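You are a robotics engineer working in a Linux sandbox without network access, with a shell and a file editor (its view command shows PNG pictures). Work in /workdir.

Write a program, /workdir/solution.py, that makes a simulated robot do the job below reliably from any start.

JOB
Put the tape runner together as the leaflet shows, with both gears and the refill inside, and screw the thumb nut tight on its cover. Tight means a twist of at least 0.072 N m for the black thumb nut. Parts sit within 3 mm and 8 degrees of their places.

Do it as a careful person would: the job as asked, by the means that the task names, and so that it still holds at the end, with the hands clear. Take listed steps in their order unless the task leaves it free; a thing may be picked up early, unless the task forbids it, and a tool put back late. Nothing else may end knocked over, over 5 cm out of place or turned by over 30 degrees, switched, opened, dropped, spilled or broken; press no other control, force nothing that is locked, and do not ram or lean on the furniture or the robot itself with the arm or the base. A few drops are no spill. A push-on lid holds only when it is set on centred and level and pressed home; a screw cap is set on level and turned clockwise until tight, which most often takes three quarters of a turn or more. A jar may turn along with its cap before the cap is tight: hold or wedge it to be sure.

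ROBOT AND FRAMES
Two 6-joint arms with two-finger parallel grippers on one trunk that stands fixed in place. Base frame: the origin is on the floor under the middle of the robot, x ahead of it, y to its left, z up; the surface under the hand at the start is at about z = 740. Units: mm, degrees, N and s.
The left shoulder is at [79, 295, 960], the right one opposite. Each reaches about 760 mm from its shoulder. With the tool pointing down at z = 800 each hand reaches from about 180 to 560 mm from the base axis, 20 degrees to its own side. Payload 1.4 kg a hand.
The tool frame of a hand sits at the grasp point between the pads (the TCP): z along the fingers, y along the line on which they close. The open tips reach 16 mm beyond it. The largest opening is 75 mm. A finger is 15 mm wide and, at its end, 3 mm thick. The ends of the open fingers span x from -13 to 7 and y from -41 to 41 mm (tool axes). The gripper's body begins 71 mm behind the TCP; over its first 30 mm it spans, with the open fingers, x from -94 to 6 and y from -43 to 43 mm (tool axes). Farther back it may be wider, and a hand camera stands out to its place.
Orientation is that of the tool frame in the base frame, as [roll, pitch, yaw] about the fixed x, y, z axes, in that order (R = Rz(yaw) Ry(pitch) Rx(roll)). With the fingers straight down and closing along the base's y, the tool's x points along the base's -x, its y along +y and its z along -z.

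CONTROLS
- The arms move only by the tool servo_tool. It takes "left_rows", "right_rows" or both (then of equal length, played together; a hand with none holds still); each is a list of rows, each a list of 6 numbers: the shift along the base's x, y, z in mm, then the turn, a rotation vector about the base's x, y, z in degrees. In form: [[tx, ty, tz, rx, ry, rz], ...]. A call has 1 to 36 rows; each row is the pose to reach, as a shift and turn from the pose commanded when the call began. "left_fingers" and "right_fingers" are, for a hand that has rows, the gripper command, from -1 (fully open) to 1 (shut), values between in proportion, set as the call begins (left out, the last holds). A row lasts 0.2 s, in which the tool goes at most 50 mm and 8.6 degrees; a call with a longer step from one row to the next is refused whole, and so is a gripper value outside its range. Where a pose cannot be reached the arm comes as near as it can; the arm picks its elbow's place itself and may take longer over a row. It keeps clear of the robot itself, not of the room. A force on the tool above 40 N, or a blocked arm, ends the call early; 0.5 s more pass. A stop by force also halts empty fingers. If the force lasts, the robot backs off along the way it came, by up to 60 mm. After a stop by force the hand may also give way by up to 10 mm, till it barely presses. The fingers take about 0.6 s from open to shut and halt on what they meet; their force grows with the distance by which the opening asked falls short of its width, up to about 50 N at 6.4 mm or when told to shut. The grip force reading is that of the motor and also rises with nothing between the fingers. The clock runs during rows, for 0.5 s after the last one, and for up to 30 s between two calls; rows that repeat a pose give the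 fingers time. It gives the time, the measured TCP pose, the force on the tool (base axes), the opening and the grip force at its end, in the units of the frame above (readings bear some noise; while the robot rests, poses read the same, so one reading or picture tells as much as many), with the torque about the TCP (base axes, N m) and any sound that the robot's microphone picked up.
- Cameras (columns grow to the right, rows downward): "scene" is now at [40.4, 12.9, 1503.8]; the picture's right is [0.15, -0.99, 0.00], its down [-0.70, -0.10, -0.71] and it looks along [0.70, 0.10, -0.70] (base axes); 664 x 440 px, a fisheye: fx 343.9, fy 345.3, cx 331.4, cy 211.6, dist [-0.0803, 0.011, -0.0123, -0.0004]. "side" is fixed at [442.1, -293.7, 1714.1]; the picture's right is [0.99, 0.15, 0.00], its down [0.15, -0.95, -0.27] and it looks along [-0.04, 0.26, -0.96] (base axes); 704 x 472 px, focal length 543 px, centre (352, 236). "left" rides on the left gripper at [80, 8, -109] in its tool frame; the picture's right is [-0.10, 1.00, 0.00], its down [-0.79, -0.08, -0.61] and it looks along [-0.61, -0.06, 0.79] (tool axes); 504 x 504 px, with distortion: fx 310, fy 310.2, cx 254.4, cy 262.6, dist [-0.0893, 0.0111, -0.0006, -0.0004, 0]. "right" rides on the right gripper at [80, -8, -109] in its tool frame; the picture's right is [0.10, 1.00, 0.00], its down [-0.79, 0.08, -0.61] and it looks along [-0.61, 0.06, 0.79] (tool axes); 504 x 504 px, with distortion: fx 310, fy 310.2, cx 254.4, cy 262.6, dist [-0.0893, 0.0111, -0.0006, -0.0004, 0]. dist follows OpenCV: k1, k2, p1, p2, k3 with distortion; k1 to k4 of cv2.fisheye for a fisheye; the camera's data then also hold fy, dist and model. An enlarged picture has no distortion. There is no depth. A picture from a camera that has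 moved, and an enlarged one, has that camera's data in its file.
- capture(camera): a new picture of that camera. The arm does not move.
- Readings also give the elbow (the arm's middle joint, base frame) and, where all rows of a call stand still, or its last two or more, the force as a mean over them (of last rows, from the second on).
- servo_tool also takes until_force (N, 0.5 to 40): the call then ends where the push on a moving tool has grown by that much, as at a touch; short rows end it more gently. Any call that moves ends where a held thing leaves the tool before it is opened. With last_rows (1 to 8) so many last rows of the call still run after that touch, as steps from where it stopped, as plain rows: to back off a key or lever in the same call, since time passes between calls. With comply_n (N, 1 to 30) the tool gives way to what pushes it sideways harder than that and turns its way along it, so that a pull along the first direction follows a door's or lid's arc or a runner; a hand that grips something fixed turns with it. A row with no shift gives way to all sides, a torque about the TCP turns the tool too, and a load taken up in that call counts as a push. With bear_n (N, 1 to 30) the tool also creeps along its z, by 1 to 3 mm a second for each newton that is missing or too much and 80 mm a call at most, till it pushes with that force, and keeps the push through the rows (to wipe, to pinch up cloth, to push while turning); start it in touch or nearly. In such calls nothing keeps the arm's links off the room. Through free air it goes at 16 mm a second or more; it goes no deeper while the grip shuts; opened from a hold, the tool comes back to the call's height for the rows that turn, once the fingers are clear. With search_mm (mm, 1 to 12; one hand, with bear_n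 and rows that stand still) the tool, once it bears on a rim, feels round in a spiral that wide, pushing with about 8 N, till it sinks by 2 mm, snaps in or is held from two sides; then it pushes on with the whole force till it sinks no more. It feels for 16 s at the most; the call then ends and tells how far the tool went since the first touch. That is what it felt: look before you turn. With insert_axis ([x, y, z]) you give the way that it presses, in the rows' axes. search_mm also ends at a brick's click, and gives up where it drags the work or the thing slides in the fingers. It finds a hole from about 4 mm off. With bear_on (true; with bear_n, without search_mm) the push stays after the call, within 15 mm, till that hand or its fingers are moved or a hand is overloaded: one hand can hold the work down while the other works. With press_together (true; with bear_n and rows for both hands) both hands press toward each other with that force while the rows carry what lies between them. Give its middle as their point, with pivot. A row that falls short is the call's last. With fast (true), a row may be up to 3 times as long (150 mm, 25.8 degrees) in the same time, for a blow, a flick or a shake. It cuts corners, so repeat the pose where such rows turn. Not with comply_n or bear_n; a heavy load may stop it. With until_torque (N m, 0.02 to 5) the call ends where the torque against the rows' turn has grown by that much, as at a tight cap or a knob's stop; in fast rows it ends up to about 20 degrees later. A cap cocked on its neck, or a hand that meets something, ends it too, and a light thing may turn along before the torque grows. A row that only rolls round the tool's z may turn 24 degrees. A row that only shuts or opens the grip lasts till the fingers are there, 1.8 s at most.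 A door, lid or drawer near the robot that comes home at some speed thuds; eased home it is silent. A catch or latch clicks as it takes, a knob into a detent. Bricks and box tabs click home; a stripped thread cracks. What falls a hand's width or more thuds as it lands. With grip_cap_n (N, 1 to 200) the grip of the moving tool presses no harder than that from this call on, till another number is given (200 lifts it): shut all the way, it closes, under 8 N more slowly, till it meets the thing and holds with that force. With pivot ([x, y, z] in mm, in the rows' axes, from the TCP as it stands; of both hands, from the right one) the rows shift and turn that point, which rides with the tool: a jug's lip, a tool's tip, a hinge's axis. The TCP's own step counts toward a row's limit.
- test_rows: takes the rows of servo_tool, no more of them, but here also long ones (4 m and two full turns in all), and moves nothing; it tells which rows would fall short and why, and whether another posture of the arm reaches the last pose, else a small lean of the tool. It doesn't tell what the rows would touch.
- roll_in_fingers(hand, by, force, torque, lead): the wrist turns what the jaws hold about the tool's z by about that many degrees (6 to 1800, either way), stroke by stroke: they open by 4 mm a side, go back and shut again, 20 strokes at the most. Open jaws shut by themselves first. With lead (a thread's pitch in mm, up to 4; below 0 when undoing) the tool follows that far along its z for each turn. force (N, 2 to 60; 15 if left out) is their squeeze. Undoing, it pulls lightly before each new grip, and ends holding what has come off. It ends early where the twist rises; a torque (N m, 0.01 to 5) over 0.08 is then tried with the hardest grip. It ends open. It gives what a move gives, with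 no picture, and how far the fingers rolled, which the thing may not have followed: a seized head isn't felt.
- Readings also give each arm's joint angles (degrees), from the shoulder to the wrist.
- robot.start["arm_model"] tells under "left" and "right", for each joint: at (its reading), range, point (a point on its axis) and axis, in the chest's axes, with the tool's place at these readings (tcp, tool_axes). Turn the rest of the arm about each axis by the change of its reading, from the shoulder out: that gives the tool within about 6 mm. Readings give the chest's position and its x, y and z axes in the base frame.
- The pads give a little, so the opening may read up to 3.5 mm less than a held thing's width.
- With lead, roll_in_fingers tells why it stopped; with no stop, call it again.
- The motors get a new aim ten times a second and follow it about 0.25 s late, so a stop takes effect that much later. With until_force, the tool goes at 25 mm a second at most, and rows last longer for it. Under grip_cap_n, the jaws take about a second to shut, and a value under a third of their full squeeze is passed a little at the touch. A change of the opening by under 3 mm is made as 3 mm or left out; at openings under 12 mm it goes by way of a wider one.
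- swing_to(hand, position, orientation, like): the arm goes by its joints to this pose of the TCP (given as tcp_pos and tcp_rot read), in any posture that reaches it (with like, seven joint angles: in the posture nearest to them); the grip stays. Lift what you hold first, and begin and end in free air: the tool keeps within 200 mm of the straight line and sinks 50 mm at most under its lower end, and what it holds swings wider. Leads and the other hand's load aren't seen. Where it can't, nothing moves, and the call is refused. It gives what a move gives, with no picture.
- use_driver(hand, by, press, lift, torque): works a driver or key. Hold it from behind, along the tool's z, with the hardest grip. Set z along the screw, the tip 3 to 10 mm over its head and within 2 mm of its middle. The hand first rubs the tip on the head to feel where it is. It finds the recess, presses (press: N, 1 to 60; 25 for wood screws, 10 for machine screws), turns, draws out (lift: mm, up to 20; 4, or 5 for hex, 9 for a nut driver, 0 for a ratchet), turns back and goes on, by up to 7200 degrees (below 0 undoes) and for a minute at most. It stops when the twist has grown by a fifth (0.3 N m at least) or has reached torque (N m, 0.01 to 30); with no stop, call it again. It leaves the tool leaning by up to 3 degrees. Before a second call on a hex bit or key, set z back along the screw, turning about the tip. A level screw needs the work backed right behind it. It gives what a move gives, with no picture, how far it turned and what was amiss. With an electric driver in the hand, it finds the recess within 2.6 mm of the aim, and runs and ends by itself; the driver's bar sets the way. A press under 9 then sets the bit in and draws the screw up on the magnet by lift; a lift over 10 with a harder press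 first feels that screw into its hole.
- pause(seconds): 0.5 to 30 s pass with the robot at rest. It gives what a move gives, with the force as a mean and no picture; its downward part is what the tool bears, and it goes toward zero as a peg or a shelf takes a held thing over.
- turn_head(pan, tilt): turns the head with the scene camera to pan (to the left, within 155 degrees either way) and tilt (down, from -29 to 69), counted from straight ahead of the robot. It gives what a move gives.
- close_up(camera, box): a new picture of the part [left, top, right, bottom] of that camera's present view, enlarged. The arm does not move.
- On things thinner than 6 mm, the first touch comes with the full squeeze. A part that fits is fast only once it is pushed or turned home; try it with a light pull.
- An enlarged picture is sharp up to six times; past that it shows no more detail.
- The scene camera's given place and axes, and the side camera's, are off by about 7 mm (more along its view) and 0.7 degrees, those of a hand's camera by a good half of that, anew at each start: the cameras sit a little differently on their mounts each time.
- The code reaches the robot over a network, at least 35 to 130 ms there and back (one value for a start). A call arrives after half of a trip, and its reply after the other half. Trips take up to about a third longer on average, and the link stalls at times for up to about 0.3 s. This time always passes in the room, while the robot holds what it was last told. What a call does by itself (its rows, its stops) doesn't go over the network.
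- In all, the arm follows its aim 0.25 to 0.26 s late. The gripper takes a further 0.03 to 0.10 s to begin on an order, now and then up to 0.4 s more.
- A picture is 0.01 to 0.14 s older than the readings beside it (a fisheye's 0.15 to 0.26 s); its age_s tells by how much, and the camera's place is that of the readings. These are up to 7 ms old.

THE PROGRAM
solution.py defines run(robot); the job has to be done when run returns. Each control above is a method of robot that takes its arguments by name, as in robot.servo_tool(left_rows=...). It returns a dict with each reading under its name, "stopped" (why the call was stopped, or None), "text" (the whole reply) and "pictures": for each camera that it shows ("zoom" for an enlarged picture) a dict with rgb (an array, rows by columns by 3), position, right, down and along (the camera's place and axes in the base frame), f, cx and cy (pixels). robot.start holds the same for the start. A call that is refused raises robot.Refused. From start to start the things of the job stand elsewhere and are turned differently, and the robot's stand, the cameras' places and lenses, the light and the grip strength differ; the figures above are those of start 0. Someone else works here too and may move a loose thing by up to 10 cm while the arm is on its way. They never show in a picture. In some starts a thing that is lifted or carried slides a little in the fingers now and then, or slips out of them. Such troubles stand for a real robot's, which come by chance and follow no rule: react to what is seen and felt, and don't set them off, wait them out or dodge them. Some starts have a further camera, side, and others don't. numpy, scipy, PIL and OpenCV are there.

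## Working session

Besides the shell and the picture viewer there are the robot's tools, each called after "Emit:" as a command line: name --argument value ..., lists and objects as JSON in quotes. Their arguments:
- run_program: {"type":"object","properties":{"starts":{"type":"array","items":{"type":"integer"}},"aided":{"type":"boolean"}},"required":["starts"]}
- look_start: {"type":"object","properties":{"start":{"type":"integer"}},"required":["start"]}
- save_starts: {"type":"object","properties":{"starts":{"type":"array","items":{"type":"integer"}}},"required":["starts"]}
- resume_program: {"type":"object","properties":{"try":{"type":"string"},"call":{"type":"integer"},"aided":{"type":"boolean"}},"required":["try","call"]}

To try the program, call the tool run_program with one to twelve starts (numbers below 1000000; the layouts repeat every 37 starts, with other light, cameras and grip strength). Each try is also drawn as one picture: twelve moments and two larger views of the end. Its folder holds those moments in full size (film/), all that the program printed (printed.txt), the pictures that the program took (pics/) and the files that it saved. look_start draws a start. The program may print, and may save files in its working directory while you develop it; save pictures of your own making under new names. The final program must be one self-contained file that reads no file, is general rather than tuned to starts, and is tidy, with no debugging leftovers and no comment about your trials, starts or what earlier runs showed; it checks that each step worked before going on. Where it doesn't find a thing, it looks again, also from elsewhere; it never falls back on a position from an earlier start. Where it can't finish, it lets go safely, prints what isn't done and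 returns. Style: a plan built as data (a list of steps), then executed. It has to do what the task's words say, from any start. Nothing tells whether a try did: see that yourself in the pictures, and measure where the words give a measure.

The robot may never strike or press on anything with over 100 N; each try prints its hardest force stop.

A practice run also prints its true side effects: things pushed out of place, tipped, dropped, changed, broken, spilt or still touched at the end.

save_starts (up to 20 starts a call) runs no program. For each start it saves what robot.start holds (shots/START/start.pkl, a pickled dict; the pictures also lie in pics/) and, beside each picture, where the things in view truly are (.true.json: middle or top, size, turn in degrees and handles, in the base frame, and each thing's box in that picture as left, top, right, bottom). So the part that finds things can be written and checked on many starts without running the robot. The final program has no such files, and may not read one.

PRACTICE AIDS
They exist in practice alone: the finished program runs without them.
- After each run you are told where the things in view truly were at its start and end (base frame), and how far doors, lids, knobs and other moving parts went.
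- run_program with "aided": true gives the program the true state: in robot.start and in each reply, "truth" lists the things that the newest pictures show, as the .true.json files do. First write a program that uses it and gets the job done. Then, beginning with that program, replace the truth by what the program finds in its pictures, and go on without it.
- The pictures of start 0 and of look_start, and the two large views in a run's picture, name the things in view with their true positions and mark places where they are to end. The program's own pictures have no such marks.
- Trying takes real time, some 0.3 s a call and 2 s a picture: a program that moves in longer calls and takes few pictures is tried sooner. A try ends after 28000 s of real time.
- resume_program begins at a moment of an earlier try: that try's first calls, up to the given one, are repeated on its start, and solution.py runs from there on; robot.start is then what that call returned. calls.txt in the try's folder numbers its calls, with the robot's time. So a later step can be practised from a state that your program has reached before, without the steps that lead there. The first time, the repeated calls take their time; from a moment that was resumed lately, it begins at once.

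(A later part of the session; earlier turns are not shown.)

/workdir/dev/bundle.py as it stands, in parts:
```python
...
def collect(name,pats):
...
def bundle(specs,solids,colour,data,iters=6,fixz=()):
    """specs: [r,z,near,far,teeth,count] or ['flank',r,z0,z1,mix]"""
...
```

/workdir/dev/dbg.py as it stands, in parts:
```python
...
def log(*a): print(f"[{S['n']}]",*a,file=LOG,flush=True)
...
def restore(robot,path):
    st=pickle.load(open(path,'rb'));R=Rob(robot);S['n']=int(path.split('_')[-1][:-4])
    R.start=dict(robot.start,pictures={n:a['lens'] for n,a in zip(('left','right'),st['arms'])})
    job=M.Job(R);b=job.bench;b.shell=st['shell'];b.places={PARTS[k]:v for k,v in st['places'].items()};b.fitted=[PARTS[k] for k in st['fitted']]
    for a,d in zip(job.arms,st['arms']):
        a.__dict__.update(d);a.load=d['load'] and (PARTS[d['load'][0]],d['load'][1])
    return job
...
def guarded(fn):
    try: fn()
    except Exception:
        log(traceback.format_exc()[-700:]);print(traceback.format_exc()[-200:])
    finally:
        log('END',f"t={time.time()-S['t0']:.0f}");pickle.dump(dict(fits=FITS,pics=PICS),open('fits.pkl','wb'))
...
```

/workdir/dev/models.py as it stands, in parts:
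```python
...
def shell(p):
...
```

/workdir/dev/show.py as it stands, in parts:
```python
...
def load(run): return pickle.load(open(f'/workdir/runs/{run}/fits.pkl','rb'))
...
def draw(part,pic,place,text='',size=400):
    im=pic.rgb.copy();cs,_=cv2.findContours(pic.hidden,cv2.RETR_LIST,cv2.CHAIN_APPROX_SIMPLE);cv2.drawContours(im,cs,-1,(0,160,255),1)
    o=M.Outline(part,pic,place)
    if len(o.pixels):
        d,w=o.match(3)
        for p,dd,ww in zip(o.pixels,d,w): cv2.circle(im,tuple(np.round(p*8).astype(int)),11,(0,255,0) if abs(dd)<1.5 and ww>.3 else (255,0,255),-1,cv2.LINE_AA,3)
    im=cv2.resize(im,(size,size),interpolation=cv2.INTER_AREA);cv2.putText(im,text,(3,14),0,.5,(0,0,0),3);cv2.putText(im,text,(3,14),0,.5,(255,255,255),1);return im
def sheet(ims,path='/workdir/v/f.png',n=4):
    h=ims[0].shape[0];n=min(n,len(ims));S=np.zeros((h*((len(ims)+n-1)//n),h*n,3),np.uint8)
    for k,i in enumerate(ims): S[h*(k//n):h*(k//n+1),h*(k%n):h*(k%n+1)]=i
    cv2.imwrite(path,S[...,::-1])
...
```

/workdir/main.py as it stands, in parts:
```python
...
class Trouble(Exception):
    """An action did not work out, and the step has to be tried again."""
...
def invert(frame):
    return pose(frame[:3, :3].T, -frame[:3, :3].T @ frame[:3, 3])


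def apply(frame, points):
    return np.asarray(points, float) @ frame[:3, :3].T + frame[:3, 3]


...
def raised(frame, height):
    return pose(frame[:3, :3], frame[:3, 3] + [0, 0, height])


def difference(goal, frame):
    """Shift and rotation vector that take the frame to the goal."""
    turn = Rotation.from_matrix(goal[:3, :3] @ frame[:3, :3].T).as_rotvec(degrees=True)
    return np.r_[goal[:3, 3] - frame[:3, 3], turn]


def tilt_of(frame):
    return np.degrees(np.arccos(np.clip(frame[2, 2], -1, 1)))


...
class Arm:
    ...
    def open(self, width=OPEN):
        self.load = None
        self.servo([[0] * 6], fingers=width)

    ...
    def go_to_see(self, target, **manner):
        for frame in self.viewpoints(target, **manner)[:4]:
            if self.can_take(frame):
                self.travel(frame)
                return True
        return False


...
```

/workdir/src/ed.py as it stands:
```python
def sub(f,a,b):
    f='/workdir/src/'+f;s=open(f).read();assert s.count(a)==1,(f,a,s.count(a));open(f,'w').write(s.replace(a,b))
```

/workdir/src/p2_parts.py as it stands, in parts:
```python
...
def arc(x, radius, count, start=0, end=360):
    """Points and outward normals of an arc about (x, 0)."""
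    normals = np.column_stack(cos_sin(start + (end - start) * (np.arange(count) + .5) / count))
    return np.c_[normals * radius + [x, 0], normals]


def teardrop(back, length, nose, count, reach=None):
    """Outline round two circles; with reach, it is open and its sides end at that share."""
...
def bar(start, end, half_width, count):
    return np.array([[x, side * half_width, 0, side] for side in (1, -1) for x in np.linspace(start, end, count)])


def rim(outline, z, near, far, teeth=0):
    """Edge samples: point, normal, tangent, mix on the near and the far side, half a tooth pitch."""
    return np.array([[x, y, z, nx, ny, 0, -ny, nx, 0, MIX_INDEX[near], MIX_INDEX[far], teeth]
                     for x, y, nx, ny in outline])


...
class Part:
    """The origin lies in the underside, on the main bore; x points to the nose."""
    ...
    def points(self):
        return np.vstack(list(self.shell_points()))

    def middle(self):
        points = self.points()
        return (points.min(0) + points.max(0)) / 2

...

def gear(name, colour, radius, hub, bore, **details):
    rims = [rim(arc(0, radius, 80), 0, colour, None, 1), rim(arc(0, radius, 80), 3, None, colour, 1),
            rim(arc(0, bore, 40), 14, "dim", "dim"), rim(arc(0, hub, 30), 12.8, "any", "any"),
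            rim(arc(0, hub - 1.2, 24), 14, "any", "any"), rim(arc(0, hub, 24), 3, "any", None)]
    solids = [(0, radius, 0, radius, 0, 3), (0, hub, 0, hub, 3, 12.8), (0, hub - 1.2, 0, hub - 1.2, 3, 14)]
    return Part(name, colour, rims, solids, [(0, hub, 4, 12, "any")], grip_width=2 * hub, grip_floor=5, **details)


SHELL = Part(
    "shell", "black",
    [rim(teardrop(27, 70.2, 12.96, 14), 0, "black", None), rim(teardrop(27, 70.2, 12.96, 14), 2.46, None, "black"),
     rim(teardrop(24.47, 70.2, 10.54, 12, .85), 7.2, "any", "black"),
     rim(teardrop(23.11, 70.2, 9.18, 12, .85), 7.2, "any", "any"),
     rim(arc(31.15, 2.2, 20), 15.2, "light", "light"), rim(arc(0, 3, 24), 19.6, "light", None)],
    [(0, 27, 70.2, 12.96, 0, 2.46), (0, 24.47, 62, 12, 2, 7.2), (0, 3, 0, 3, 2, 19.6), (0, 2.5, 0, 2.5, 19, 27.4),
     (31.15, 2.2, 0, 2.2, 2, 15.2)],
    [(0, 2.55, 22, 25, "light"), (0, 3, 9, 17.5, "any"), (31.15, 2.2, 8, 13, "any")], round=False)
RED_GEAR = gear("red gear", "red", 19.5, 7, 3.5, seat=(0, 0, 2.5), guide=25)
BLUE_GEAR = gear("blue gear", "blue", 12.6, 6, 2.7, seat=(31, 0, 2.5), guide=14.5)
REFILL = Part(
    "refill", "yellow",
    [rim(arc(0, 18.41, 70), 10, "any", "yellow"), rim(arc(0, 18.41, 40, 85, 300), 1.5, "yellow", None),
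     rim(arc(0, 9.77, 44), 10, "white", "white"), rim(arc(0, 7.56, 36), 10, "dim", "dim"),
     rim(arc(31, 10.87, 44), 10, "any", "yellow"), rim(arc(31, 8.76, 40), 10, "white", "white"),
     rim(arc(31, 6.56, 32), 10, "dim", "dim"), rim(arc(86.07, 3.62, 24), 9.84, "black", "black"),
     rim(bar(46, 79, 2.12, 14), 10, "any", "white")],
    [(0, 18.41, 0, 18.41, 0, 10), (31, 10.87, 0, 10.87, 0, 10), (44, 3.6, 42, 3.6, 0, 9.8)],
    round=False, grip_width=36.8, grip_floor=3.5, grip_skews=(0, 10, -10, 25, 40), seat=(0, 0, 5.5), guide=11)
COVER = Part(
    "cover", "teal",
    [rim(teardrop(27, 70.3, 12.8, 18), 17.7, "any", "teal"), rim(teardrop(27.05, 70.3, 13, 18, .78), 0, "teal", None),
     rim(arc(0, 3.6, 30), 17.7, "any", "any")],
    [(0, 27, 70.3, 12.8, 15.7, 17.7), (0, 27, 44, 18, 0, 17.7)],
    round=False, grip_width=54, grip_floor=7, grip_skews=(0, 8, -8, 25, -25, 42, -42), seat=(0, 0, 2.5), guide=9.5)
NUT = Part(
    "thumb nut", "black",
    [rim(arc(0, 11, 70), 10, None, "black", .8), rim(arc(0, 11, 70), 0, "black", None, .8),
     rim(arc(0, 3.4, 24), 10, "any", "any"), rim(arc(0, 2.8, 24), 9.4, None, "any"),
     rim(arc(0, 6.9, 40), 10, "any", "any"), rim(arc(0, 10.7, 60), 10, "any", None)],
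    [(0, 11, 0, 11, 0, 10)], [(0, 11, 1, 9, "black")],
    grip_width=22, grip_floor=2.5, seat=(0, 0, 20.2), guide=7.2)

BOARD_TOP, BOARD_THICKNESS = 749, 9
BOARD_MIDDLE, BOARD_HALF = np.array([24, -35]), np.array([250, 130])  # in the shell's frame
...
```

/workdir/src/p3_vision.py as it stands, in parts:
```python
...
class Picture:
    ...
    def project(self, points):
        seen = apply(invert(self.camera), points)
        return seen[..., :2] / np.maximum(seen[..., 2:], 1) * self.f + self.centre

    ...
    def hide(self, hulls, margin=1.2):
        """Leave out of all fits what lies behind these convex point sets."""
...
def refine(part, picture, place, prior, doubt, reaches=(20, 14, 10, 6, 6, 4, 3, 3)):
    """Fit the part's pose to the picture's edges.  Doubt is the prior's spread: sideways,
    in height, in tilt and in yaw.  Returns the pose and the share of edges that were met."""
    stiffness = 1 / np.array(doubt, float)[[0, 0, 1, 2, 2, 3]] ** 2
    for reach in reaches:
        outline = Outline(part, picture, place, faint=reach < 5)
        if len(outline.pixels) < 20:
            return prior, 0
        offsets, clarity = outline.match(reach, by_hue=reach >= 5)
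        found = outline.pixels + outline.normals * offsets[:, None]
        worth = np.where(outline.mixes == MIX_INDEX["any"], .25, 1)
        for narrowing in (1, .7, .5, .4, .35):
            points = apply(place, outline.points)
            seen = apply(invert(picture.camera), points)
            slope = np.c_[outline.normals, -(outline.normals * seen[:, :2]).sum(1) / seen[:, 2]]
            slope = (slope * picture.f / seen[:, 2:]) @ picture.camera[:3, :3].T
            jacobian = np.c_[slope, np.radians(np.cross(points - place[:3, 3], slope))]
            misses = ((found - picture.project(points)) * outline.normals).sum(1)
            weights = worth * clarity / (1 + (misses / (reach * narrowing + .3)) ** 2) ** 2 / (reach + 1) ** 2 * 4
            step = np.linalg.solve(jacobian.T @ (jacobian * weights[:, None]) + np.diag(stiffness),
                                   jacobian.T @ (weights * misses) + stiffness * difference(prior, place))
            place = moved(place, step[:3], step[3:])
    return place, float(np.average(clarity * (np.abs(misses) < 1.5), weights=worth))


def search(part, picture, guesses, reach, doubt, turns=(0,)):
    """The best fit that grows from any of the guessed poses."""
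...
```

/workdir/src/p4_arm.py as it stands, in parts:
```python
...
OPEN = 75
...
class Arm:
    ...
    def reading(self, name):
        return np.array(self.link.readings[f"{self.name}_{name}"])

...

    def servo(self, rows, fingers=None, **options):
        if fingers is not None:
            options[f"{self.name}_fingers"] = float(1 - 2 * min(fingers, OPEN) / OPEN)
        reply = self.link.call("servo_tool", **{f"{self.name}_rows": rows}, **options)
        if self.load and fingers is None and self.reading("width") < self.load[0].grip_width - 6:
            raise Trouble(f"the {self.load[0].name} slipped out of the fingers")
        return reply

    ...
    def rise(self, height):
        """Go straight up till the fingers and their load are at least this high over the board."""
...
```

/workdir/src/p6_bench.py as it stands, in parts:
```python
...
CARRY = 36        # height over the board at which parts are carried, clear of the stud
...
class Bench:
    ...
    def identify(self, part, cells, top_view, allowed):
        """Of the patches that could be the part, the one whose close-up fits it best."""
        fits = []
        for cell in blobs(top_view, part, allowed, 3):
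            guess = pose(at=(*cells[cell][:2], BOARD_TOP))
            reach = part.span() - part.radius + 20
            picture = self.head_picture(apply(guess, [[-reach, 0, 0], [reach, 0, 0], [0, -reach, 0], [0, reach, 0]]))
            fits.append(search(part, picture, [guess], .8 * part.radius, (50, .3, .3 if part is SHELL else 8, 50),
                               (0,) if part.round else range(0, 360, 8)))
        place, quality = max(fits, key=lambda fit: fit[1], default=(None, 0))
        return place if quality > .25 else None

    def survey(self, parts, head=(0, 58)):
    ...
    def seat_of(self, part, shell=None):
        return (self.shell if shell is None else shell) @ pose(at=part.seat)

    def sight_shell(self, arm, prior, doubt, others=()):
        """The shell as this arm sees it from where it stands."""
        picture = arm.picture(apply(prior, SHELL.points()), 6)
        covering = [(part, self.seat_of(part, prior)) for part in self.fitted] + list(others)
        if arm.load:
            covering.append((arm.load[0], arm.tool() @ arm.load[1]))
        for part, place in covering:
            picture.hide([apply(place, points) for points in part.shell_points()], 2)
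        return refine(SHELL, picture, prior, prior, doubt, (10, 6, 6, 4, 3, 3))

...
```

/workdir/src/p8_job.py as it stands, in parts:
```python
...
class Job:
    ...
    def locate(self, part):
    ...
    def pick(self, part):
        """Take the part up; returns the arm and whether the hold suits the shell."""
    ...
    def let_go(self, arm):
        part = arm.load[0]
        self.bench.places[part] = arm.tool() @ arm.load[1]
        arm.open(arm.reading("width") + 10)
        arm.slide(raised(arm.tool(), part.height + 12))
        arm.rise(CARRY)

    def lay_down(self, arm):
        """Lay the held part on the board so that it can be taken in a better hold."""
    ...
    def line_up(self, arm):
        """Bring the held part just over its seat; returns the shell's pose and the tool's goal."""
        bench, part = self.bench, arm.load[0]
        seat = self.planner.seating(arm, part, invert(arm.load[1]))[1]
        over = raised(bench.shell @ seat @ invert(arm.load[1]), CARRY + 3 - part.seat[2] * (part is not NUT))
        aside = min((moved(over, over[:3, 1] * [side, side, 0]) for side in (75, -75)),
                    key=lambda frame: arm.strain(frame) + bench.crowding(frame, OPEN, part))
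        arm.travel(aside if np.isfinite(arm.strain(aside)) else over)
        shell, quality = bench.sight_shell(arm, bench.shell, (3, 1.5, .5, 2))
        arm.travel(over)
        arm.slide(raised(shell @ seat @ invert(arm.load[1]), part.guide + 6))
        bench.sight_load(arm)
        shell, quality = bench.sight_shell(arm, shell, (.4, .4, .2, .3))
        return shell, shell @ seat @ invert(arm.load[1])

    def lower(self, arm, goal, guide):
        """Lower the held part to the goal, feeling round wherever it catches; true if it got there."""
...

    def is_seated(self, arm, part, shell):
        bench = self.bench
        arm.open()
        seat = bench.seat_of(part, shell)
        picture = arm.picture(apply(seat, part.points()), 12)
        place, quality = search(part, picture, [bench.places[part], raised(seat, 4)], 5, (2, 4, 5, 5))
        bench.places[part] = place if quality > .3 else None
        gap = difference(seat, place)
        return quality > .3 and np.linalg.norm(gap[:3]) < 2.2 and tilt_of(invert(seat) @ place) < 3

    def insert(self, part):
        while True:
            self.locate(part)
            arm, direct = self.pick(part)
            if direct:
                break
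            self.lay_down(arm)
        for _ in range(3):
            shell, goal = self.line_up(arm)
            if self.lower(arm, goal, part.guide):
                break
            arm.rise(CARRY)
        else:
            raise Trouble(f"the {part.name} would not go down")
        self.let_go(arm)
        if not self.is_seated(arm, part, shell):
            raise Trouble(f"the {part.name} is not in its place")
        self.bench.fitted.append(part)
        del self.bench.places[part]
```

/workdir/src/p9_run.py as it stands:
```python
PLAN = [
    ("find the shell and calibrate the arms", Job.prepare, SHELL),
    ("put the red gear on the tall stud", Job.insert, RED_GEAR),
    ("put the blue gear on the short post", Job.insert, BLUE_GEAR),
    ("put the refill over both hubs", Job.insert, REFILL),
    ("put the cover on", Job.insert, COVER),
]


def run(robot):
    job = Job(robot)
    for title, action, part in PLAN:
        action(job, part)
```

```bash
cd /workdir/dev; cat > b2.py <<'E'
from bundle import *
P=['012*','011_start45']
data=collect('thumb nut',P)
specs=[[10.3,10.,None,'black',0,60],[11.,9.1,None,'black',.7,70],[10.8,0.3,'black',None,.7,70],[2.8,9.2,'dim','dim',0,30],[3.4,10.,'any','any',0,24],[6.9,10.,'any','any',0,40],[6.3,9.4,'any','any',0,40],['flank',11.,1,8.5,'black']]
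sol=lambda s:[(0,10.8,0,10.8,0.6,9),(0,10.1,0,10.1,0.3,9.1)]
part=bundle(specs,sol,'black',data,fixz=[0],iters=8)
ims=[]
for d in data[::3][:8]:
    c=d[0].project(M.apply(d[2],[0,0,5])).astype(int);im=draw(part,d[0],d[2],size=504);x0,y0=np.clip(c-150,0,504-300);ims.append(cv2.resize(np.clip(255*(im[y0:y0+300,x0:x0+300]/255.)**.6,0,255).astype(np.uint8),(400,400)))
sheet(ims)
E
python3 b2.py
```

```text
   [10.67, 10.0, None, 'black', 0, 60] n 32 clar 0.96 inl 0.77
   [11.02, 9.47, None, 'black', 0.7, 70] n 38 clar 0.97 inl 0.88
   [11.05, 1.11, 'black', None, 0.7, 70] n 31 clar 0.94 inl 0.86
   [2.86, 9.33, 'dim', 'dim', 0, 30] n 30 clar 0.53 inl 0.41
   [3.38, 9.92, 'any', 'any', 0, 24] n 24 clar 0.54 inl 0.50
   [6.83, 10.36, 'any', 'any', 0, 40] n 40 clar 0.33 inl 0.33
   [6.16, 9.91, 'any', 'any', 0, 40] n 40 clar 0.33 inl 0.33
   ['flank', 11.05, 1, 8.5, 'black'] n 12 clar 0.88 inl 0.86
free: dz [-1.6 -1.5 -0.8 -0.8 -0.6 -0.5 -0.5 -0.5 -0.5 -0.4 -0.4 -0.3 -0.2 -0.2 -0.  -0.   0.2  0.3  0.3  0.4  0.4  0.5  0.5  0.8  0.8  2.   2.7  4.1  4.3  4.9] tilt 0.87 q 0.67
```

View /workdir/v/f.png

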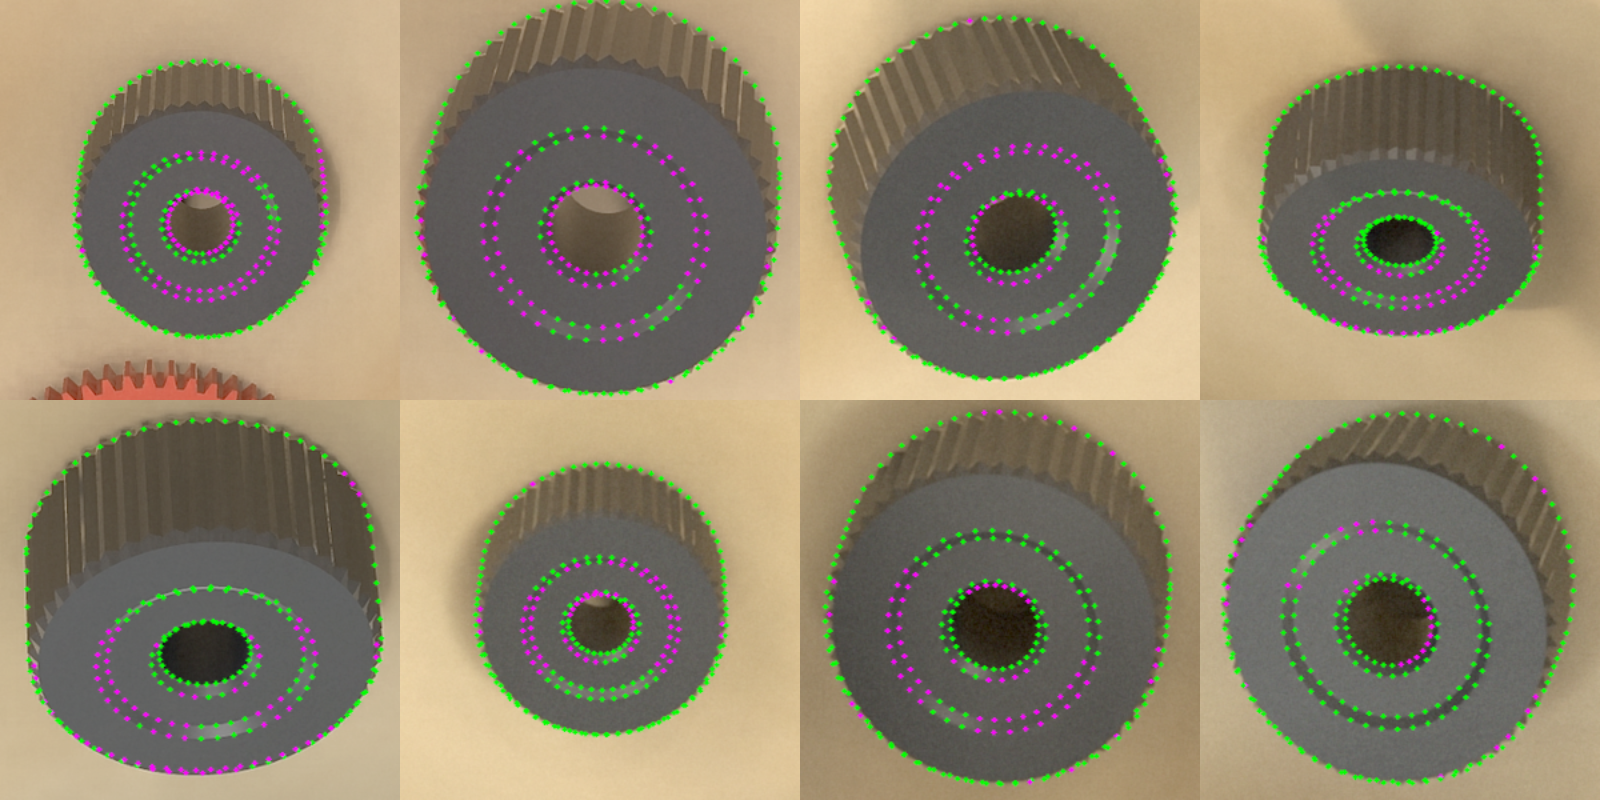

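```bash
cd /workdir/src; python3 - <<'E'
from ed import sub
import re
s=open('p2_parts.py').read()
a=s.index('def gear(');b=s.index('BOARD_TOP, BOARD')
s=s[:a]+'''def gear(name, colour, radius, hub, bore, **details):
    rims = [rim(arc(0, radius - .05, 80), -.2, colour, None, 1), rim(arc(0, radius, 80), 2.85, None, colour, 1),
            rim(arc(0, bore, 40), 14, "dim", "dim"), rim(arc(0, hub, 30), 12.8, "any", "any"),
            rim(arc(0, hub - 1.2, 24), 14, "any", "any"), rim(arc(0, hub, 24), 2.9, "any", None)]
    solids = [(0, radius, 0, radius, 0, 2.9), (0, hub, 0, hub, 2, 12.8), (0, hub - 1.2, 0, hub - 1.2, 2, 14)]
    return Part(name, colour, rims, solids, [(0, hub, 4, 12, "any")], grip_width=2 * hub, grip_floor=5, **details)


SHELL = Part(
    "shell", "black",
    [rim(teardrop(26.9, 69.9, 12.9, 14), -.3, "black", None), rim(teardrop(26.9, 69.9, 12.9, 14), 2.15, None, "black"),
     rim(teardrop(24.37, 69.9, 10.5, 12, .85), 6.87, "any", "black"),
     rim(teardrop(23.02, 69.9, 9.14, 12, .85), 6.87, "any", "any"),
     rim(arc(31, 2.2, 20), 14.85, "light", "light"), rim(arc(0, 3, 24), 19.2, "light", None)],
    [(0, 26.9, 69.9, 12.9, 0, 2.15), (0, 24.37, 62, 12, 2, 6.87), (0, 3, 0, 3, 2, 19.2), (0, 2.5, 0, 2.5, 19, 27),
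     (31, 2.2, 0, 2.2, 2, 14.85)],
    [(0, 2.55, 21.7, 24.6, "light"), (0, 3, 8.7, 17.2, "any"), (31, 2.2, 7.7, 12.7, "any")], round=False)
RED_GEAR = gear("red gear", "red", 19.66, 7.03, 3.52, seat=(0, 0, 2.2), guide=25)
BLUE_GEAR = gear("blue gear", "blue", 12.64, 6.03, 2.73, seat=(31, 0, 2.2), guide=13)
REFILL = Part(
    "refill", "yellow",
    [rim(arc(0, 18.46, 70), 10, "any", "yellow"), rim(arc(0, 18.46, 40, 85, 300), 1.5, "yellow", None),
     rim(arc(0, 9.8, 44), 10, "white", "white"), rim(arc(0, 7.58, 36), 10, "dim", "dim"),
     rim(arc(31.1, 10.9, 44), 10, "any", "yellow"), rim(arc(31.1, 8.79, 40), 10, "white", "white"),
     rim(arc(31.1, 6.58, 32), 10, "dim", "dim"), rim(arc(86.33, 3.63, 24), 9.84, "black", "black"),
     rim(bar(46, 79, 2.12, 14), 10, "any", "white")],
    [(0, 18.46, 0, 18.46, 0, 10), (31.1, 10.9, 0, 10.9, 0, 10), (44, 3.6, 42.3, 3.6, 0, 9.8)],
    round=False, grip_width=36.9, grip_floor=3.5, grip_skews=(0, 10, -10, 25, 40), seat=(0, 0, 5.2), guide=11)
COVER = Part(
    "cover", "teal",
    [rim(teardrop(26.85, 69.9, 12.73, 18), 17.6, "any", "teal"),
     rim(teardrop(26.9, 69.9, 12.93, 18, .78), 0, "teal", None), rim(arc(0, 3.58, 30), 17.6, "any", "any")],
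    [(0, 26.85, 69.9, 12.73, 15.6, 17.6), (0, 26.85, 44, 17.9, 0, 17.6)],
    round=False, grip_width=53.7, grip_floor=7, grip_skews=(0, 8, -8, 25, -25, 42, -42), seat=(0, 0, 2.2), guide=9.5)
NUT = Part(
    "thumb nut", "black",
    [rim(arc(0, 11, 70), 9.1, None, "black", .7), rim(arc(0, 11, 70), .7, "black", None, .7),
     rim(arc(0, 2.85, 24), 8.9, "dim", "dim"), rim(arc(0, 3.37, 24), 9.55, "any", "any"),
     rim(arc(0, 6.8, 30), 9.95, "any", "any"), rim(arc(0, 6.15, 30), 9.55, "any", "any")],
    [(0, 11, 0, 11, .7, 8.9), (0, 7, 0, 7, 0, 8.9)], [(0, 11, 1, 8.5, "black")],
    grip_width=22, grip_floor=2.5, seat=(0, 0, 19.8), guide=7.2)

'''+s[b:]
open('p2_parts.py','w').write(s)
sub('p3_vision.py',"/ (reach + 1) ** 2 * 4","/ (reach + 1) ** 2")
sub('p6_bench.py','''    def sight_shell(self, arm, prior, doubt, others=()):
        """The shell as this arm sees it from where it stands."""
        picture = arm.picture(apply(prior, SHELL.points()), 6)
        covering = [(part, self.seat_of(part, prior)) for part in self.fitted] + list(others)
''','''    def sight_shell(self, arm, prior, doubt, also=()):
        """The shell as this arm sees it from where it stands, past the parts that are on it."""
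        picture = arm.picture(apply(prior, SHELL.points()), 6)
        covering = [(part, self.seat_of(part, prior)) for part in self.fitted + list(also)]
''')
s=open('p8_job.py').read()
a=s.index('    def is_seated');b=s.index('    def insert')
s=s[:a]+'''    def is_seated(self, arm, part):
        """Look whether the part lies in its seat; if it does not, note where it lies."""
        bench = self.bench
        arm.open()
        arm.go_to_see(apply(bench.seat_of(part), part.middle()), lean=0, clearance=CARRY)
        seat = bench.seat_of(part, bench.sight_shell(arm, bench.shell, (3, 1, .5, 2), [part])[0])
        picture = arm.picture(apply(seat, part.points()), 12)
        picture.hide([apply(seat, [(*(point[:2] - part.seat[:2]), z) for point in arc(0, 3, 8)
                                   for z in (part.height, 27 - part.seat[2])])], .5)
        place, quality = search(part, picture, [seat, raised(seat, 4), bench.places[part]], 5, (2, 3, 4, 4))
        bench.places[part] = place if quality > .3 else None
        gap = difference(seat, place)
        return quality > .3 and np.linalg.norm(gap[:3]) < 2.2 and tilt_of(invert(seat) @ place) < 3

'''+s[b:]
s=s.replace("self.is_seated(arm, part, shell)","self.is_seated(arm, part)")
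open('p8_job.py','w').write(s)
E
./build.sh; cd ../dev; python3 zerr.py red,blue,refill,cover,nut '012*' 011_start45 | grep -E "median|^[a-z]"; python3 replay.py 012_start39 inspect 012_start49 inspect 012_start53 inspect,nut identify,nut identify,gear; cd ..; cat > solution.py <<'E'
import sys; sys.path.insert(0,'/workdir/dev')
from dbg import run
E
```

```text
red gear
   median dz 0.63  pct 0.41  sd 0.41 tilt 0.32 q 0.88
blue gear
   median dz 0.77  pct 0.53  sd 0.58 tilt 0.56 q 0.90
refill
   median dz 1.19  pct 0.93  sd 0.77 tilt 0.65 q 0.97
cover
   median dz 0.80  pct 0.55  sd 0.71 tilt 0.85 q 0.94
thumb nut
   median dz 0.91  pct 0.58  sd 1.29 tilt 0.89 q 0.69
73 inspect red gear 0.00->0.00 [351.1 -88.1 749. ] [351.1 -88.1 749. ] tilt 0.6->0.6
82 inspect red gear 0.88->0.88 [314.2 -12.5 750.3] [314.5 -12.1 749.2] tilt 0.3->0.2
105 inspect thumb nut 0.59->0.68 [296.3  20.7 745.3] [295.7  22.1 749.3] tilt 3.3->1.9
128 inspect blue gear 0.66->0.87 [229.6 -37.1 734.7] [228.4 -39.3 739.6] tilt 0.9->0.5
148 inspect refill 0.98->0.98 [516.1 204.1 750.5] [516.4 204.  750. ] tilt 0.5->0.5
170 inspect cover 0.97->0.97 [ 492.3 -145.7  749.5] [ 492.  -145.9  750.4] tilt 0.8->0.8
74 inspect red gear 0.88->0.88 [405.9 -48.5 750.5] [406.3 -48.1 749.5] tilt 0.3->0.3
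92 inspect thumb nut 0.65->0.79 [ 441.2 -119.3  745.3] [ 439.8 -120.2  749.3] tilt 4.0->0.6
109 inspect blue gear 0.62->0.91 [ 446.5 -300.7  734.3] [ 443.  -300.8  740.5] tilt 0.7->0.9
130 inspect refill 0.97->0.97 [530.2 233.9 751. ] [530.6 233.8 750.5] tilt 0.6->0.0
153 inspect cover 0.97->0.97 [ 542.1 -228.5  748. ] [ 541.1 -228.8  749.1] tilt 1.3->1.1
92 inspect thumb nut 0.60->0.68 [251.5 129.2 745.5] [250.7 130.2 749.2] tilt 6.1->0.3
17 identify thumb nut 0.83->0.76 [252.2 129.3 749. ] [251.9 129.1 749. ] tilt 5.8->1.0
10 identify red gear 0.90->0.86 [294.3  26.9 749. ] [294.3  26.9 749. ] tilt 0.4->0.3
11 identify blue gear 0.90->0.88 [ 211.1 -104.5  749. ] [ 211.2 -104.6  749. ] tilt 0.4->0.9
```

Emit:
run_program --starts '[53]' --aided true

```text
start 53: the program ran to its end; ended at 86 s after 73 calls; force stops 0; side effects: none; picture: runs/013_start53/film.png
truly, at the start (base frame, mm): large red gear middle [306.0, 28.0, 756.0], turned -20.0 degrees; small blue gear middle [223.0, -104.0, 756.0], turned 63.0 degrees; tape refill middle [394.0, 209.0, 754.0], turned 153.0 degrees; teal runner cover middle [457.0, -55.0, 758.0], turned 98.0 degrees; black thumb nut middle [263.0, 130.0, 754.0], turned -49.0 degrees; runner parts board middle [345.0, 80.0, 747.0], turned -90.0 degrees; grey runner shell middle [380.0, 76.0, 762.0], turned -90.0 degrees; tape runner leaflet middle [651.0, 34.0, 873.0], turned -92.0 degrees; foam sticker f middle [490.0, -423.0, 754.0], turned -90.0 degrees
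truly, at the end (base frame, mm): large red gear middle [315.0, 98.0, 756.0], turned -29.0 degrees; small blue gear middle [223.0, -104.0, 756.0], turned 63.0 degrees; tape refill middle [394.0, 209.0, 754.0], turned 153.0 degrees; teal runner cover middle [457.0, -55.0, 758.0], turned 98.0 degrees; black thumb nut middle [263.0, 130.0, 754.0], turned -49.0 degrees; runner parts board middle [345.0, 80.0, 747.0], turned -90.0 degrees; grey runner shell middle [380.0, 76.0, 762.0], turned -90.0 degrees; red foam heart middle [487.0, -489.0, 754.0], turned -90.0 degrees; foam sticker f middle [490.0, -423.0, 754.0], turned -90.0 degrees; foam sticker o middle [490.0, -555.0, 754.0], turned -90.0 degrees; tape runner leaflet middle [651.0, 34.0, 873.0], turned -92.0 degrees; foam sticker c middle [568.0, -489.0, 754.0], turned -90.0 degrees; foam sticker p middle [568.0, -423.0, 754.0], turned -90.0 degrees; foam sticker n middle [568.0, -555.0, 754.0], turned -90.0 degrees; foam sticker r middle [646.0, -423.0, 754.0], turned -90.0 degrees; foam sticker u middle [646.0, -489.0, 754.0], turned -90.0 degrees
^^^^^^^^^^^^^^^^^^^^^^^^^^^^^^^^^^^^
  File "/workdir/main.py", line 864, in inspect
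    raise Trouble(f"the {part.name} is not where it was seen")
main.Trouble: the red gear is not where it was seen
```

```bash
cd /workdir; cat > dev/d.sh <<'E'
#!/bin/sh
# d.sh run [from-pattern]: compact log
r=$(ls -d /workdir/runs/$1* | tail -1)
sed -n "/${2:-STATE find}/,\$p" $r/dbg.txt | grep -v "nudge" | sed 's/| true mid-est/| T/; s/  */ /g' | cut -c1-${3:-150}
E
chmod +x dev/d.sh; dev/d.sh 013
```

```text
[67] STATE find the shell and calibrate the arms
[67] insert ['red gear'] t=71
[67] locate ['red gear'] t=71
[67] plans 168 [('left', 0, 0, 0, True), ('left', 15, 0, 0, True)]
[73] inspect red gear q=0.00 [294.4 26.9 749. ] yaw 1.0 tilt 0.3 | T [19.6 67.1 -0. ] yaw -29.0 tilt 0
[73] b,f.__name__)(part),snapshot(job,t))[0]),p) for t,f,p in M.PLAN]
 ~~~~~~~~~~~~~~~~~~~~~~~^^^^^^
 File "/workdir/dev/dbg.py", line 49, in g
 r=f(*a,**k)
 File "/workdir/main.py", line 1160, in insert
 self.locate(part)
 ~~~~~~~~~~~^^^^^^
 File "/workdir/dev/dbg.py", line 49, in g
 r=f(*a,**k)
 File "/workdir/main.py", line 1047, in locate
 bench.inspect(self.use(plans[0][0] if plans else nearest), part)
 ~~~~~~~~~~~~~^^^^^^^^^^^^^^^^^^^^^^^^^^^^^^^^^^^^^^^^^^^^^^^^^^^
 File "/workdir/main.py", line 864, in inspect
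 raise Trouble(f"the {part.name} is not where it was seen")
main.Trouble: the red gear is not where it was seen

[73] END t=80
```

```bash
cd /workdir/src; python3 - <<'E'
from ed import sub
s=open('p8_job.py').read()
a=s.index('    def insert')
s=s[:a]+'''    def fetch(self, part):
        """Get the part into a hand, in a hold in which it can go onto the shell."""
        for _ in range(4):
            for arm in self.arms:
                if arm.load:
                    self.lay_down(arm)
            self.locate(part)
            arm, direct = self.pick(part)
            if direct:
                return arm
        raise Trouble(f"no hold on the {part.name} suits the shell")

    def insert(self, part):
        arm = self.fetch(part)
        for _ in range(3):
            if self.lower(arm, self.line_up(arm), part.guide):
                break
            arm.rise(CARRY)
        else:
            raise Trouble(f"the {part.name} would not go down")
        self.let_go(arm)
        if not self.is_seated(arm, part):
            raise Trouble(f"the {part.name} is not in its place")
        self.bench.fitted.append(part)
        del self.bench.places[part]

    def recover(self):
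        """After trouble: forget a part that has left the fingers, and get the hands up."""
        for arm in self.arms:
            if arm.load and arm.has_lost():
                self.bench.places[arm.load[0]] = None
                arm.load = None
            if not arm.parked:
                if not arm.load:
                    arm.open(min(OPEN, arm.reading("width") + 10))
                arm.rise(CARRY)
                if not arm.load:
                    arm.open()


'''
s=s.replace("return shell, shell @ seat @ invert(arm.load[1])","return shell @ seat @ invert(arm.load[1])").replace("returns the shell's pose and the tool's goal","returns the tool's goal")
open('p8_job.py','w').write(s)
sub('p4_arm.py','''        if self.load and fingers is None and self.reading("width") < self.load[0].grip_width - 6:
''','''        if self.load and self.has_lost():
''')
sub('p4_arm.py','''    def servo(self, rows''','''    def has_lost(self):
        return self.reading("width") < self.load[0].grip_width - 6

    def servo(self, rows''')
open('p9_run.py','w').write('''PLAN = [
    ("find the shell and calibrate the arms", Job.prepare, SHELL),
    ("put the red gear on the tall stud", Job.insert, RED_GEAR),
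    ("put the blue gear on the short post", Job.insert, BLUE_GEAR),
    ("put the refill over both hubs", Job.insert, REFILL),
    ("put the cover on", Job.insert, COVER),
]
ATTEMPTS = 6


def carry_out(job, title, action, part):
    for _ in range(ATTEMPTS):
        try:
            action(job, part)
            return True
        except Trouble as trouble:
            print(f"{title}: {trouble}")
        try:
            job.recover()
        except Trouble as trouble:
            print(f"{title}: {trouble}")
    return False


def run(robot):
    job = Job(robot)
    for index, step in enumerate(PLAN):
        if not carry_out(job, *step):
            print("Not done: " + "; ".join(title for title, _, _ in PLAN[index:]))
            break
''')
sub('p6_bench.py','''                               (0,) if part.round else range(0, 360, 8)))
''','''                               (0,) if part.round else range(0, 360, 8)))
            if fits[-1][1] > .72:
                break
''')
E
./build.sh; cd ..; cat >> dev/dbg.py <<'E'
_T=M.Trouble.__init__
def tinit(s,*a): _T(s,*a);log('TROUBLE',*a)
M.Trouble.__init__=tinit
def resume(robot,path,first,last=99,attempts=None):
    def go():
        job=restore(robot,path)
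        if attempts: M.ATTEMPTS=attempts
        for step in M.PLAN[first:last]:
            if not M.carry_out(job,*step): break
    guarded(go)
E
cat > solution.py <<'E'
import sys; sys.path.insert(0,'/workdir/dev')
from dbg import *
def run(robot): resume(robot,'/workdir/runs/013_start53/state_67.pkl',1,attempts=2)
E
```

```text
(no output)
```

Emit:
resume_program --try "013_start53" --call 67 --aided true

```text
start 53: the program ran to its end; ended at 309 s after 247 calls; force stops 1, the hardest at 40 N; side effects: none; picture: runs/014_start53/film.png
truly, at the start (base frame, mm): large red gear middle [306.0, 28.0, 756.0], turned -20.0 degrees; small blue gear middle [223.0, -104.0, 756.0], turned 63.0 degrees; tape refill middle [394.0, 209.0, 754.0], turned 153.0 degrees; teal runner cover middle [457.0, -55.0, 758.0], turned 98.0 degrees; black thumb nut middle [263.0, 130.0, 754.0], turned -49.0 degrees; runner parts board middle [345.0, 80.0, 747.0], turned -90.0 degrees; grey runner shell middle [380.0, 76.0, 762.0], turned -90.0 degrees; tape runner leaflet middle [651.0, 34.0, 873.0], turned -92.0 degrees; foam sticker f middle [490.0, -423.0, 754.0], turned -90.0 degrees
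truly, at the end (base frame, mm): large red gear middle [379.0, 104.0, 758.0], turned -116.0 degrees; small blue gear middle [380.0, 73.0, 758.0], turned 96.0 degrees; tape refill middle [380.0, 68.0, 760.0], turned -89.0 degrees; teal runner cover middle [380.0, 77.0, 760.0], turned -89.0 degrees; black thumb nut middle [263.0, 130.0, 754.0], turned -49.0 degrees; runner parts board middle [345.0, 80.0, 747.0], turned -90.0 degrees; grey runner shell middle [380.0, 77.0, 762.0], turned -89.0 degrees; tape runner leaflet middle [651.0, 34.0, 873.0], turned -92.0 degrees
put the red gear on the tall stud: the red gear is not where it was seen
```

```bash
cd /workdir; dev/d.sh 014 insert
```

```text
[67] insert ['red gear'] t=37
[67] fetch ['red gear'] t=37
[67] locate ['red gear'] t=37
[67] plans 168 [('left', 0, 0, 0, True), ('left', 15, 0, 0, True)]
[73] inspect red gear q=0.00 [294.6 28.6 749. ] yaw 1.0 tilt 0.0 | T [19.4 61.4 0. ] yaw -29.0 tilt 0
[73] TROUBLE the red gear is not where it was seen
[73] recover [] t=44
[75] insert ['red gear'] t=45
[75] fetch ['red gear'] t=45
[75] locate ['red gear'] t=45
[81] identify red gear q=0.88 [304.9 108.5 749. ] yaw -0.1 tilt 0.2 | T [11.1 1.4 0. ] yaw -28.0 tilt 0
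[82] identify blue gear q=0.92 [ 211.1 -104.5 749. ] yaw 2.0 tilt 0.7 | T [11.9 0.5 0. ] yaw 63.0 tilt 0
[83] identify refill q=0.99 [413.5 191.2 749. ] yaw 153.9 tilt 2.3 | T [12.4 2.1 -1.2] yaw 153.0 tilt 0
[84] identify cover q=0.99 [448. -83.9 749. ] yaw 97.9 tilt 0.9 | T [12.8 1.5 -0.2] yaw 98.0 tilt 0
[85] identify thumb nut q=0.77 [251.9 129.1 749. ] yaw -7.4 tilt 0.9 | T [11.2 0.9 0.6] yaw -49.0 tilt 0
[85] plans 152 [('left', 0, 0, 0, True), ('left', 15, 0, 0, True)]
[88] inspect red gear q=0.82 [303.2 108.4 748.2] yaw -2.0 tilt 0.3 | T [12.7 1.6 0.8] yaw -28.0 tilt 0
[88] pick ['red gear'] t=58
[88] plans 154 [('left', 0, 0, 0, True), ('left', 15, 0, 0, True)]
[93] pick red gear q=0.86 [303.8 109.6 748.2] yaw -2.0 tilt 0.3 | T [12.2 0.4 0.8] yaw -28.0 tilt 0
[96] settle [ 0.3 -0.1 1.1 -0.1 -0.2 -0. ]
[98] settle [-0.7 0.4 -0.2 0.1 0.1 -0.1]
[99] shut 12.4
[101] sight_load red gear q=0.72 [302.3 111.6 786. ] yaw -2.0 tilt 0.6 | T [11.6 -0.5 -0. ] yaw -28.0 tilt 0
[101] in hand [ 1.7 -0.2 20.5] up [-0.4 -0. ] x -0.3
[101] line_up ['left'] t=68
[103] sight_shell shell q=0.80 [368.6 105.1 748.4] yaw -89.9 tilt 0.2 | T [11.4 -1.2 0.2] yaw -90.0 tilt 0
[106] sight_load red gear q=0.87 [367.9 104.5 781.9] yaw -90.4 tilt 0.1 | T [12.1 1.5 0.1] yaw -116.0 tilt 0
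[106] in hand [ 1.9 -0.1 20.3] up [-0.5 -0.2] x -0.3
[107] sight_shell shell q=0.24 [368.5 105.1 748.4] yaw -89.9 tilt 0.2 | T [11.5 -1.2 0.2] yaw -90.0 tilt 0
[107] lower ['left'] t=75
[113] settle [-0.5 0.2 -0.3 0. -0.2 0.2]
[151] lower -> True
[151] let_go ['left'] t=141
[154] is_seated ['left', 'red gear'] t=146
[158] sight_shell shell q=0.87 [367.7 105.4 748.8] yaw -89.3 tilt 0.1 | T [11.9 -0.5 -0.3] yaw -89.0 tilt 0
[159] is_seated red gear q=0.84 [368.3 105.7 751.1] yaw -89.3 tilt 0.0 | T [11.6 -0.8 -0.1] yaw -116.0 tilt 0
[159] STATE put the red gear on the tall stud
[159] insert ['blue gear'] t=149
[159] fetch ['blue gear'] t=149
[159] locate ['blue gear'] t=149
[159] plans 67 [('left', -165, 0, 0, True), ('left', -150, 0, 0, True)]
[162] inspect blue gear q=0.90 [ 208.4 -106.3 750.1] yaw 2.0 tilt 0.7 | T [14.5 2.3 -1.1] yaw 63.0 tilt 0
[162] pick ['blue gear'] t=151
[162] plans 64 [('left', -165, 0, 0, True), ('left', -150, 0, 0, True)]
[163] TEST left hand would fall short: row 4, 5, 6, 7, 8, 9, 10, 11, 12, 13, 14, 15, 16, 17 (row 4: the arm would meet the robot's body; short by 1.0 
[164] TEST left hand would fall short: row 4, 5, 6, 7, 8, 9, 10, 11, 12, 13, 14, 15 (row 4: the arm would meet the robot's body; short by 2.0 mm and 8
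[165] TEST left hand would fall short: row 3, 4, 5, 6, 7, 8, 9, 10, 11, 12, 13 (row 3: the arm would meet the robot's body; short by 1.0 mm and 4.0 de
[166] TEST left hand would fall short: row 3, 4, 5, 6, 7, 8, 9, 10 (row 3: the arm would meet the robot's body; short by 3.0 mm and 8.0 degrees; no cl
[167] TEST left hand would fall short: row 2, 3, 4, 5, 6, 7, 8 (row 2: the arm would meet the robot's body; short by 2.0 mm and 4.0 degrees; no clear 
[168] TEST left hand would fall short: row 2, 3, 4, 5, 6 (row 2: the arm would meet the robot's body; short by 5.0 mm and 7.0 degrees; no clear postur
[169] TEST left hand would fall short: row 1, 2, 3, 4 (row 1: the arm would meet the robot's body; short by 9.0 mm and 4.0 degrees; no clear posture r
[174] pick blue gear q=0.90 [ 207.7 -105.5 750.9] yaw 2.0 tilt 0.7 | T [15.2 1.4 -1.9] yaw 63.0 tilt 0
[176] settle [-0.3 -0.5 -2.9 0.2 0.1 -0.2]
[179] settle [ 0.2 0.2 0.9 0.1 -0. 0.1]
[180] STOP stopped in row 1 (left hand): the force on the tool passed its limit at 40 N (the readings are from after the stop); the commanded pose is 
[180] shut 11.5
[182] sight_load blue gear q=0.64 [ 208.5 -104.7 784.2] yaw 2.1 tilt 0.3 | T [13.6 1.7 -2.2] yaw 77.0 tilt 1
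[182] sight_load blue gear q=0.49 [ 208.7 -105.3 784.7] yaw -1.3 tilt 5.8 | T [13. 3. -2.6] yaw 77.0 tilt 1
[182] in hand [ 0.4 -0.2 20.8] up [0.1 0. ] x 49.7
[182] line_up ['left'] t=161
[184] sight_shell shell q=0.90 [367.7 105.7 748.8] yaw -89.4 tilt 0.2 | T [12. -0.8 -0.2] yaw -89.0 tilt 0
[187] sight_load blue gear q=0.73 [370.3 72. 775.4] yaw 20.6 tilt 0.7 | T [11.8 -0. 0.6] yaw 95.0 tilt 1
[187] in hand [ 0.5 -0.2 20.6] up [0.1 0.1] x 49.7
[188] sight_shell shell q=0.87 [368. 105.2 748.9] yaw -89.3 tilt 0.2 | T [11.7 -0.3 -0.4] yaw -89.0 tilt 0
[188] lower ['left'] t=167
[195] settle [-0.3 0.2 0.9 -0.1 0. 0.2]
[205] lower -> True
[205] let_go ['left'] t=184
[208] is_seated ['left', 'blue gear'] t=186
[212] sight_shell shell q=0.83 [367.4 104.6 749.2] yaw -89.4 tilt 0.1 | T [12.3 0.3 -0.7] yaw -89.0 tilt 0
[213] is_seated blue gear q=0.87 [367.7 74.3 751.8] yaw 21.0 tilt 0.2 | T [12.3 0.7 -0.8] yaw 95.0 tilt 0
[213] STATE put the blue gear on the short post
[213] insert ['refill'] t=189
[213] fetch ['refill'] t=189
[213] locate ['refill'] t=189
[213] plans 6 [('left', 170, 0, -10, True), ('left', 170, 10, -10, True)]
[216] inspect refill q=0.97 [414.5 194.3 748.7] yaw 153.4 tilt 0.3 | T [11.4 -1.3 0. ] yaw 153.0 tilt 0
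[216] pick ['refill'] t=191
[216] plans 6 [('left', 170, 0, -10, True), ('left', 180, -14, 0, True)]
[221] pick refill q=0.97 [413.6 192.7 748.3] yaw 153.1 tilt 0.3 | T [12.3 0.1 0.6] yaw 153.0 tilt 0
[223] settle [ 0.1 -0.1 1.3 0. 0.1 0.2]
[230] settle [-0.3 1. -1. -0.1 -0.2 0. ]
[231] shut 36.1
[233] sight_load refill q=0.81 [412.8 192.8 787.9] yaw 152.4 tilt 0.7 | T [11.8 -0.4 -0.3] yaw 153.0 tilt 0
[233] in hand [ 2.4 -0.3 20.4] up [-0.2 0.1] x -9.5
[233] line_up ['left'] t=202
[236] sight_shell shell q=0.80 [368.3 102.7 749.4] yaw -89.5 tilt 0.0 | T [11.4 2.2 -0.8] yaw -89.0 tilt 0
[239] sight_load refill q=0.90 [370.6 101.1 775.5] yaw -89.5 tilt 0.5 | T [12.1 1.6 0.2] yaw -89.0 tilt 0
[239] in hand [ 2.4 -0.2 20.5] up [-0.3 -0.3] x -9.6
[240] sight_shell shell q=0.78 [367.8 102.8 749.3] yaw -89.6 tilt 0.0 | T [12.1 2.1 -0.8] yaw -89.0 tilt 0
[240] lower ['left'] t=210
[241] settle [ 0.1 0.1 -1.3 0.2 -0.2 -0.1]
[251] lower -> True
[251] let_go ['left'] t=230
[254] is_seated ['left', 'refill'] t=233
[258] sight_shell shell q=0.80 [366.6 103.6 748.9] yaw -89.6 tilt 0.1 | T [13.2 1.3 -0.4] yaw -89.0 tilt 0
[259] is_seated refill q=0.96 [366.3 102.2 754.8] yaw -89.6 tilt 0.5 | T [13.4 1.6 0.4] yaw -89.0 tilt 0
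[259] STATE put the refill over both hubs
[259] insert ['cover'] t=237
[259] fetch ['cover'] t=237
[259] locate ['cover'] t=237
[259] plans 4 [('right', -172, 10, 8, True), ('right', 180, 10, 0, True)]
[266] inspect cover q=0.95 [447.4 -84.7 748.9] yaw 97.6 tilt 1.6 | T [14.1 2.1 0.4] yaw 98.0 tilt 0
[266] pick ['cover'] t=243
[266] plans 4 [('right', -172, 10, 8, True), ('right', 180, 10, 0, True)]
[271] pick cover q=0.79 [447.5 -85. 749. ] yaw 97.3 tilt 0.3 | T [14. 2.3 0.3] yaw 98.0 tilt 0
[274] settle [ 0.1 0.9 1.2 0.1 -0.1 0.1]
[276] settle [-0.2 -0.2 -0.4 0.1 0. 0.1]
[277] shut 53.4
[280] sight_load cover q=0.68 [446.9 -86.5 788.7] yaw 96.5 tilt 4.5 | T [12.9 2.5 4. ] yaw 98.0 tilt 0
[280] in hand [ 2.1 1.2 24.3] up [-6.6 -3.3] x 8.6
[280] line_up ['right'] t=254
[284] sight_shell shell q=0.86 [367.1 104.8 749.2] yaw -89.4 tilt 0.0 | T [12.5 0.1 -0.7] yaw -89.0 tilt 0
[287] sight_load cover q=0.69 [366.3 104.4 767.4] yaw -89.3 tilt 1.1 | T [11.2 2.4 3.6] yaw -88.0 tilt 5
[287] in hand [ 2.3 1.5 24.3] up [-6.9 -4.2] x 8.6
[288] sight_shell shell q=0.00 [367.1 104.8 749.2] yaw -89.4 tilt 0.0 | T [12.6 0.1 -0.7] yaw -89.0 tilt 0
[288] lower ['right'] t=271
[296] settle [-1. -1.8 -3.8 -0.2 0.3 0. ]
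[306] lower -> True
[306] let_go ['right'] t=304
[309] is_seated ['right', 'cover'] t=306
[313] sight_shell shell q=0.99 [368.6 102.4 749. ] yaw -89.8 tilt 0.0 | T [11.3 2.5 -0.5] yaw -89.0 tilt 0
[314] is_seated cover q=0.92 [367.9 101.5 751.9] yaw -89.1 tilt 0.3 | T [11.6 3.3 -0.9] yaw -89.0 tilt 0
[314] STATE put the cover on
[314] END t=310
```

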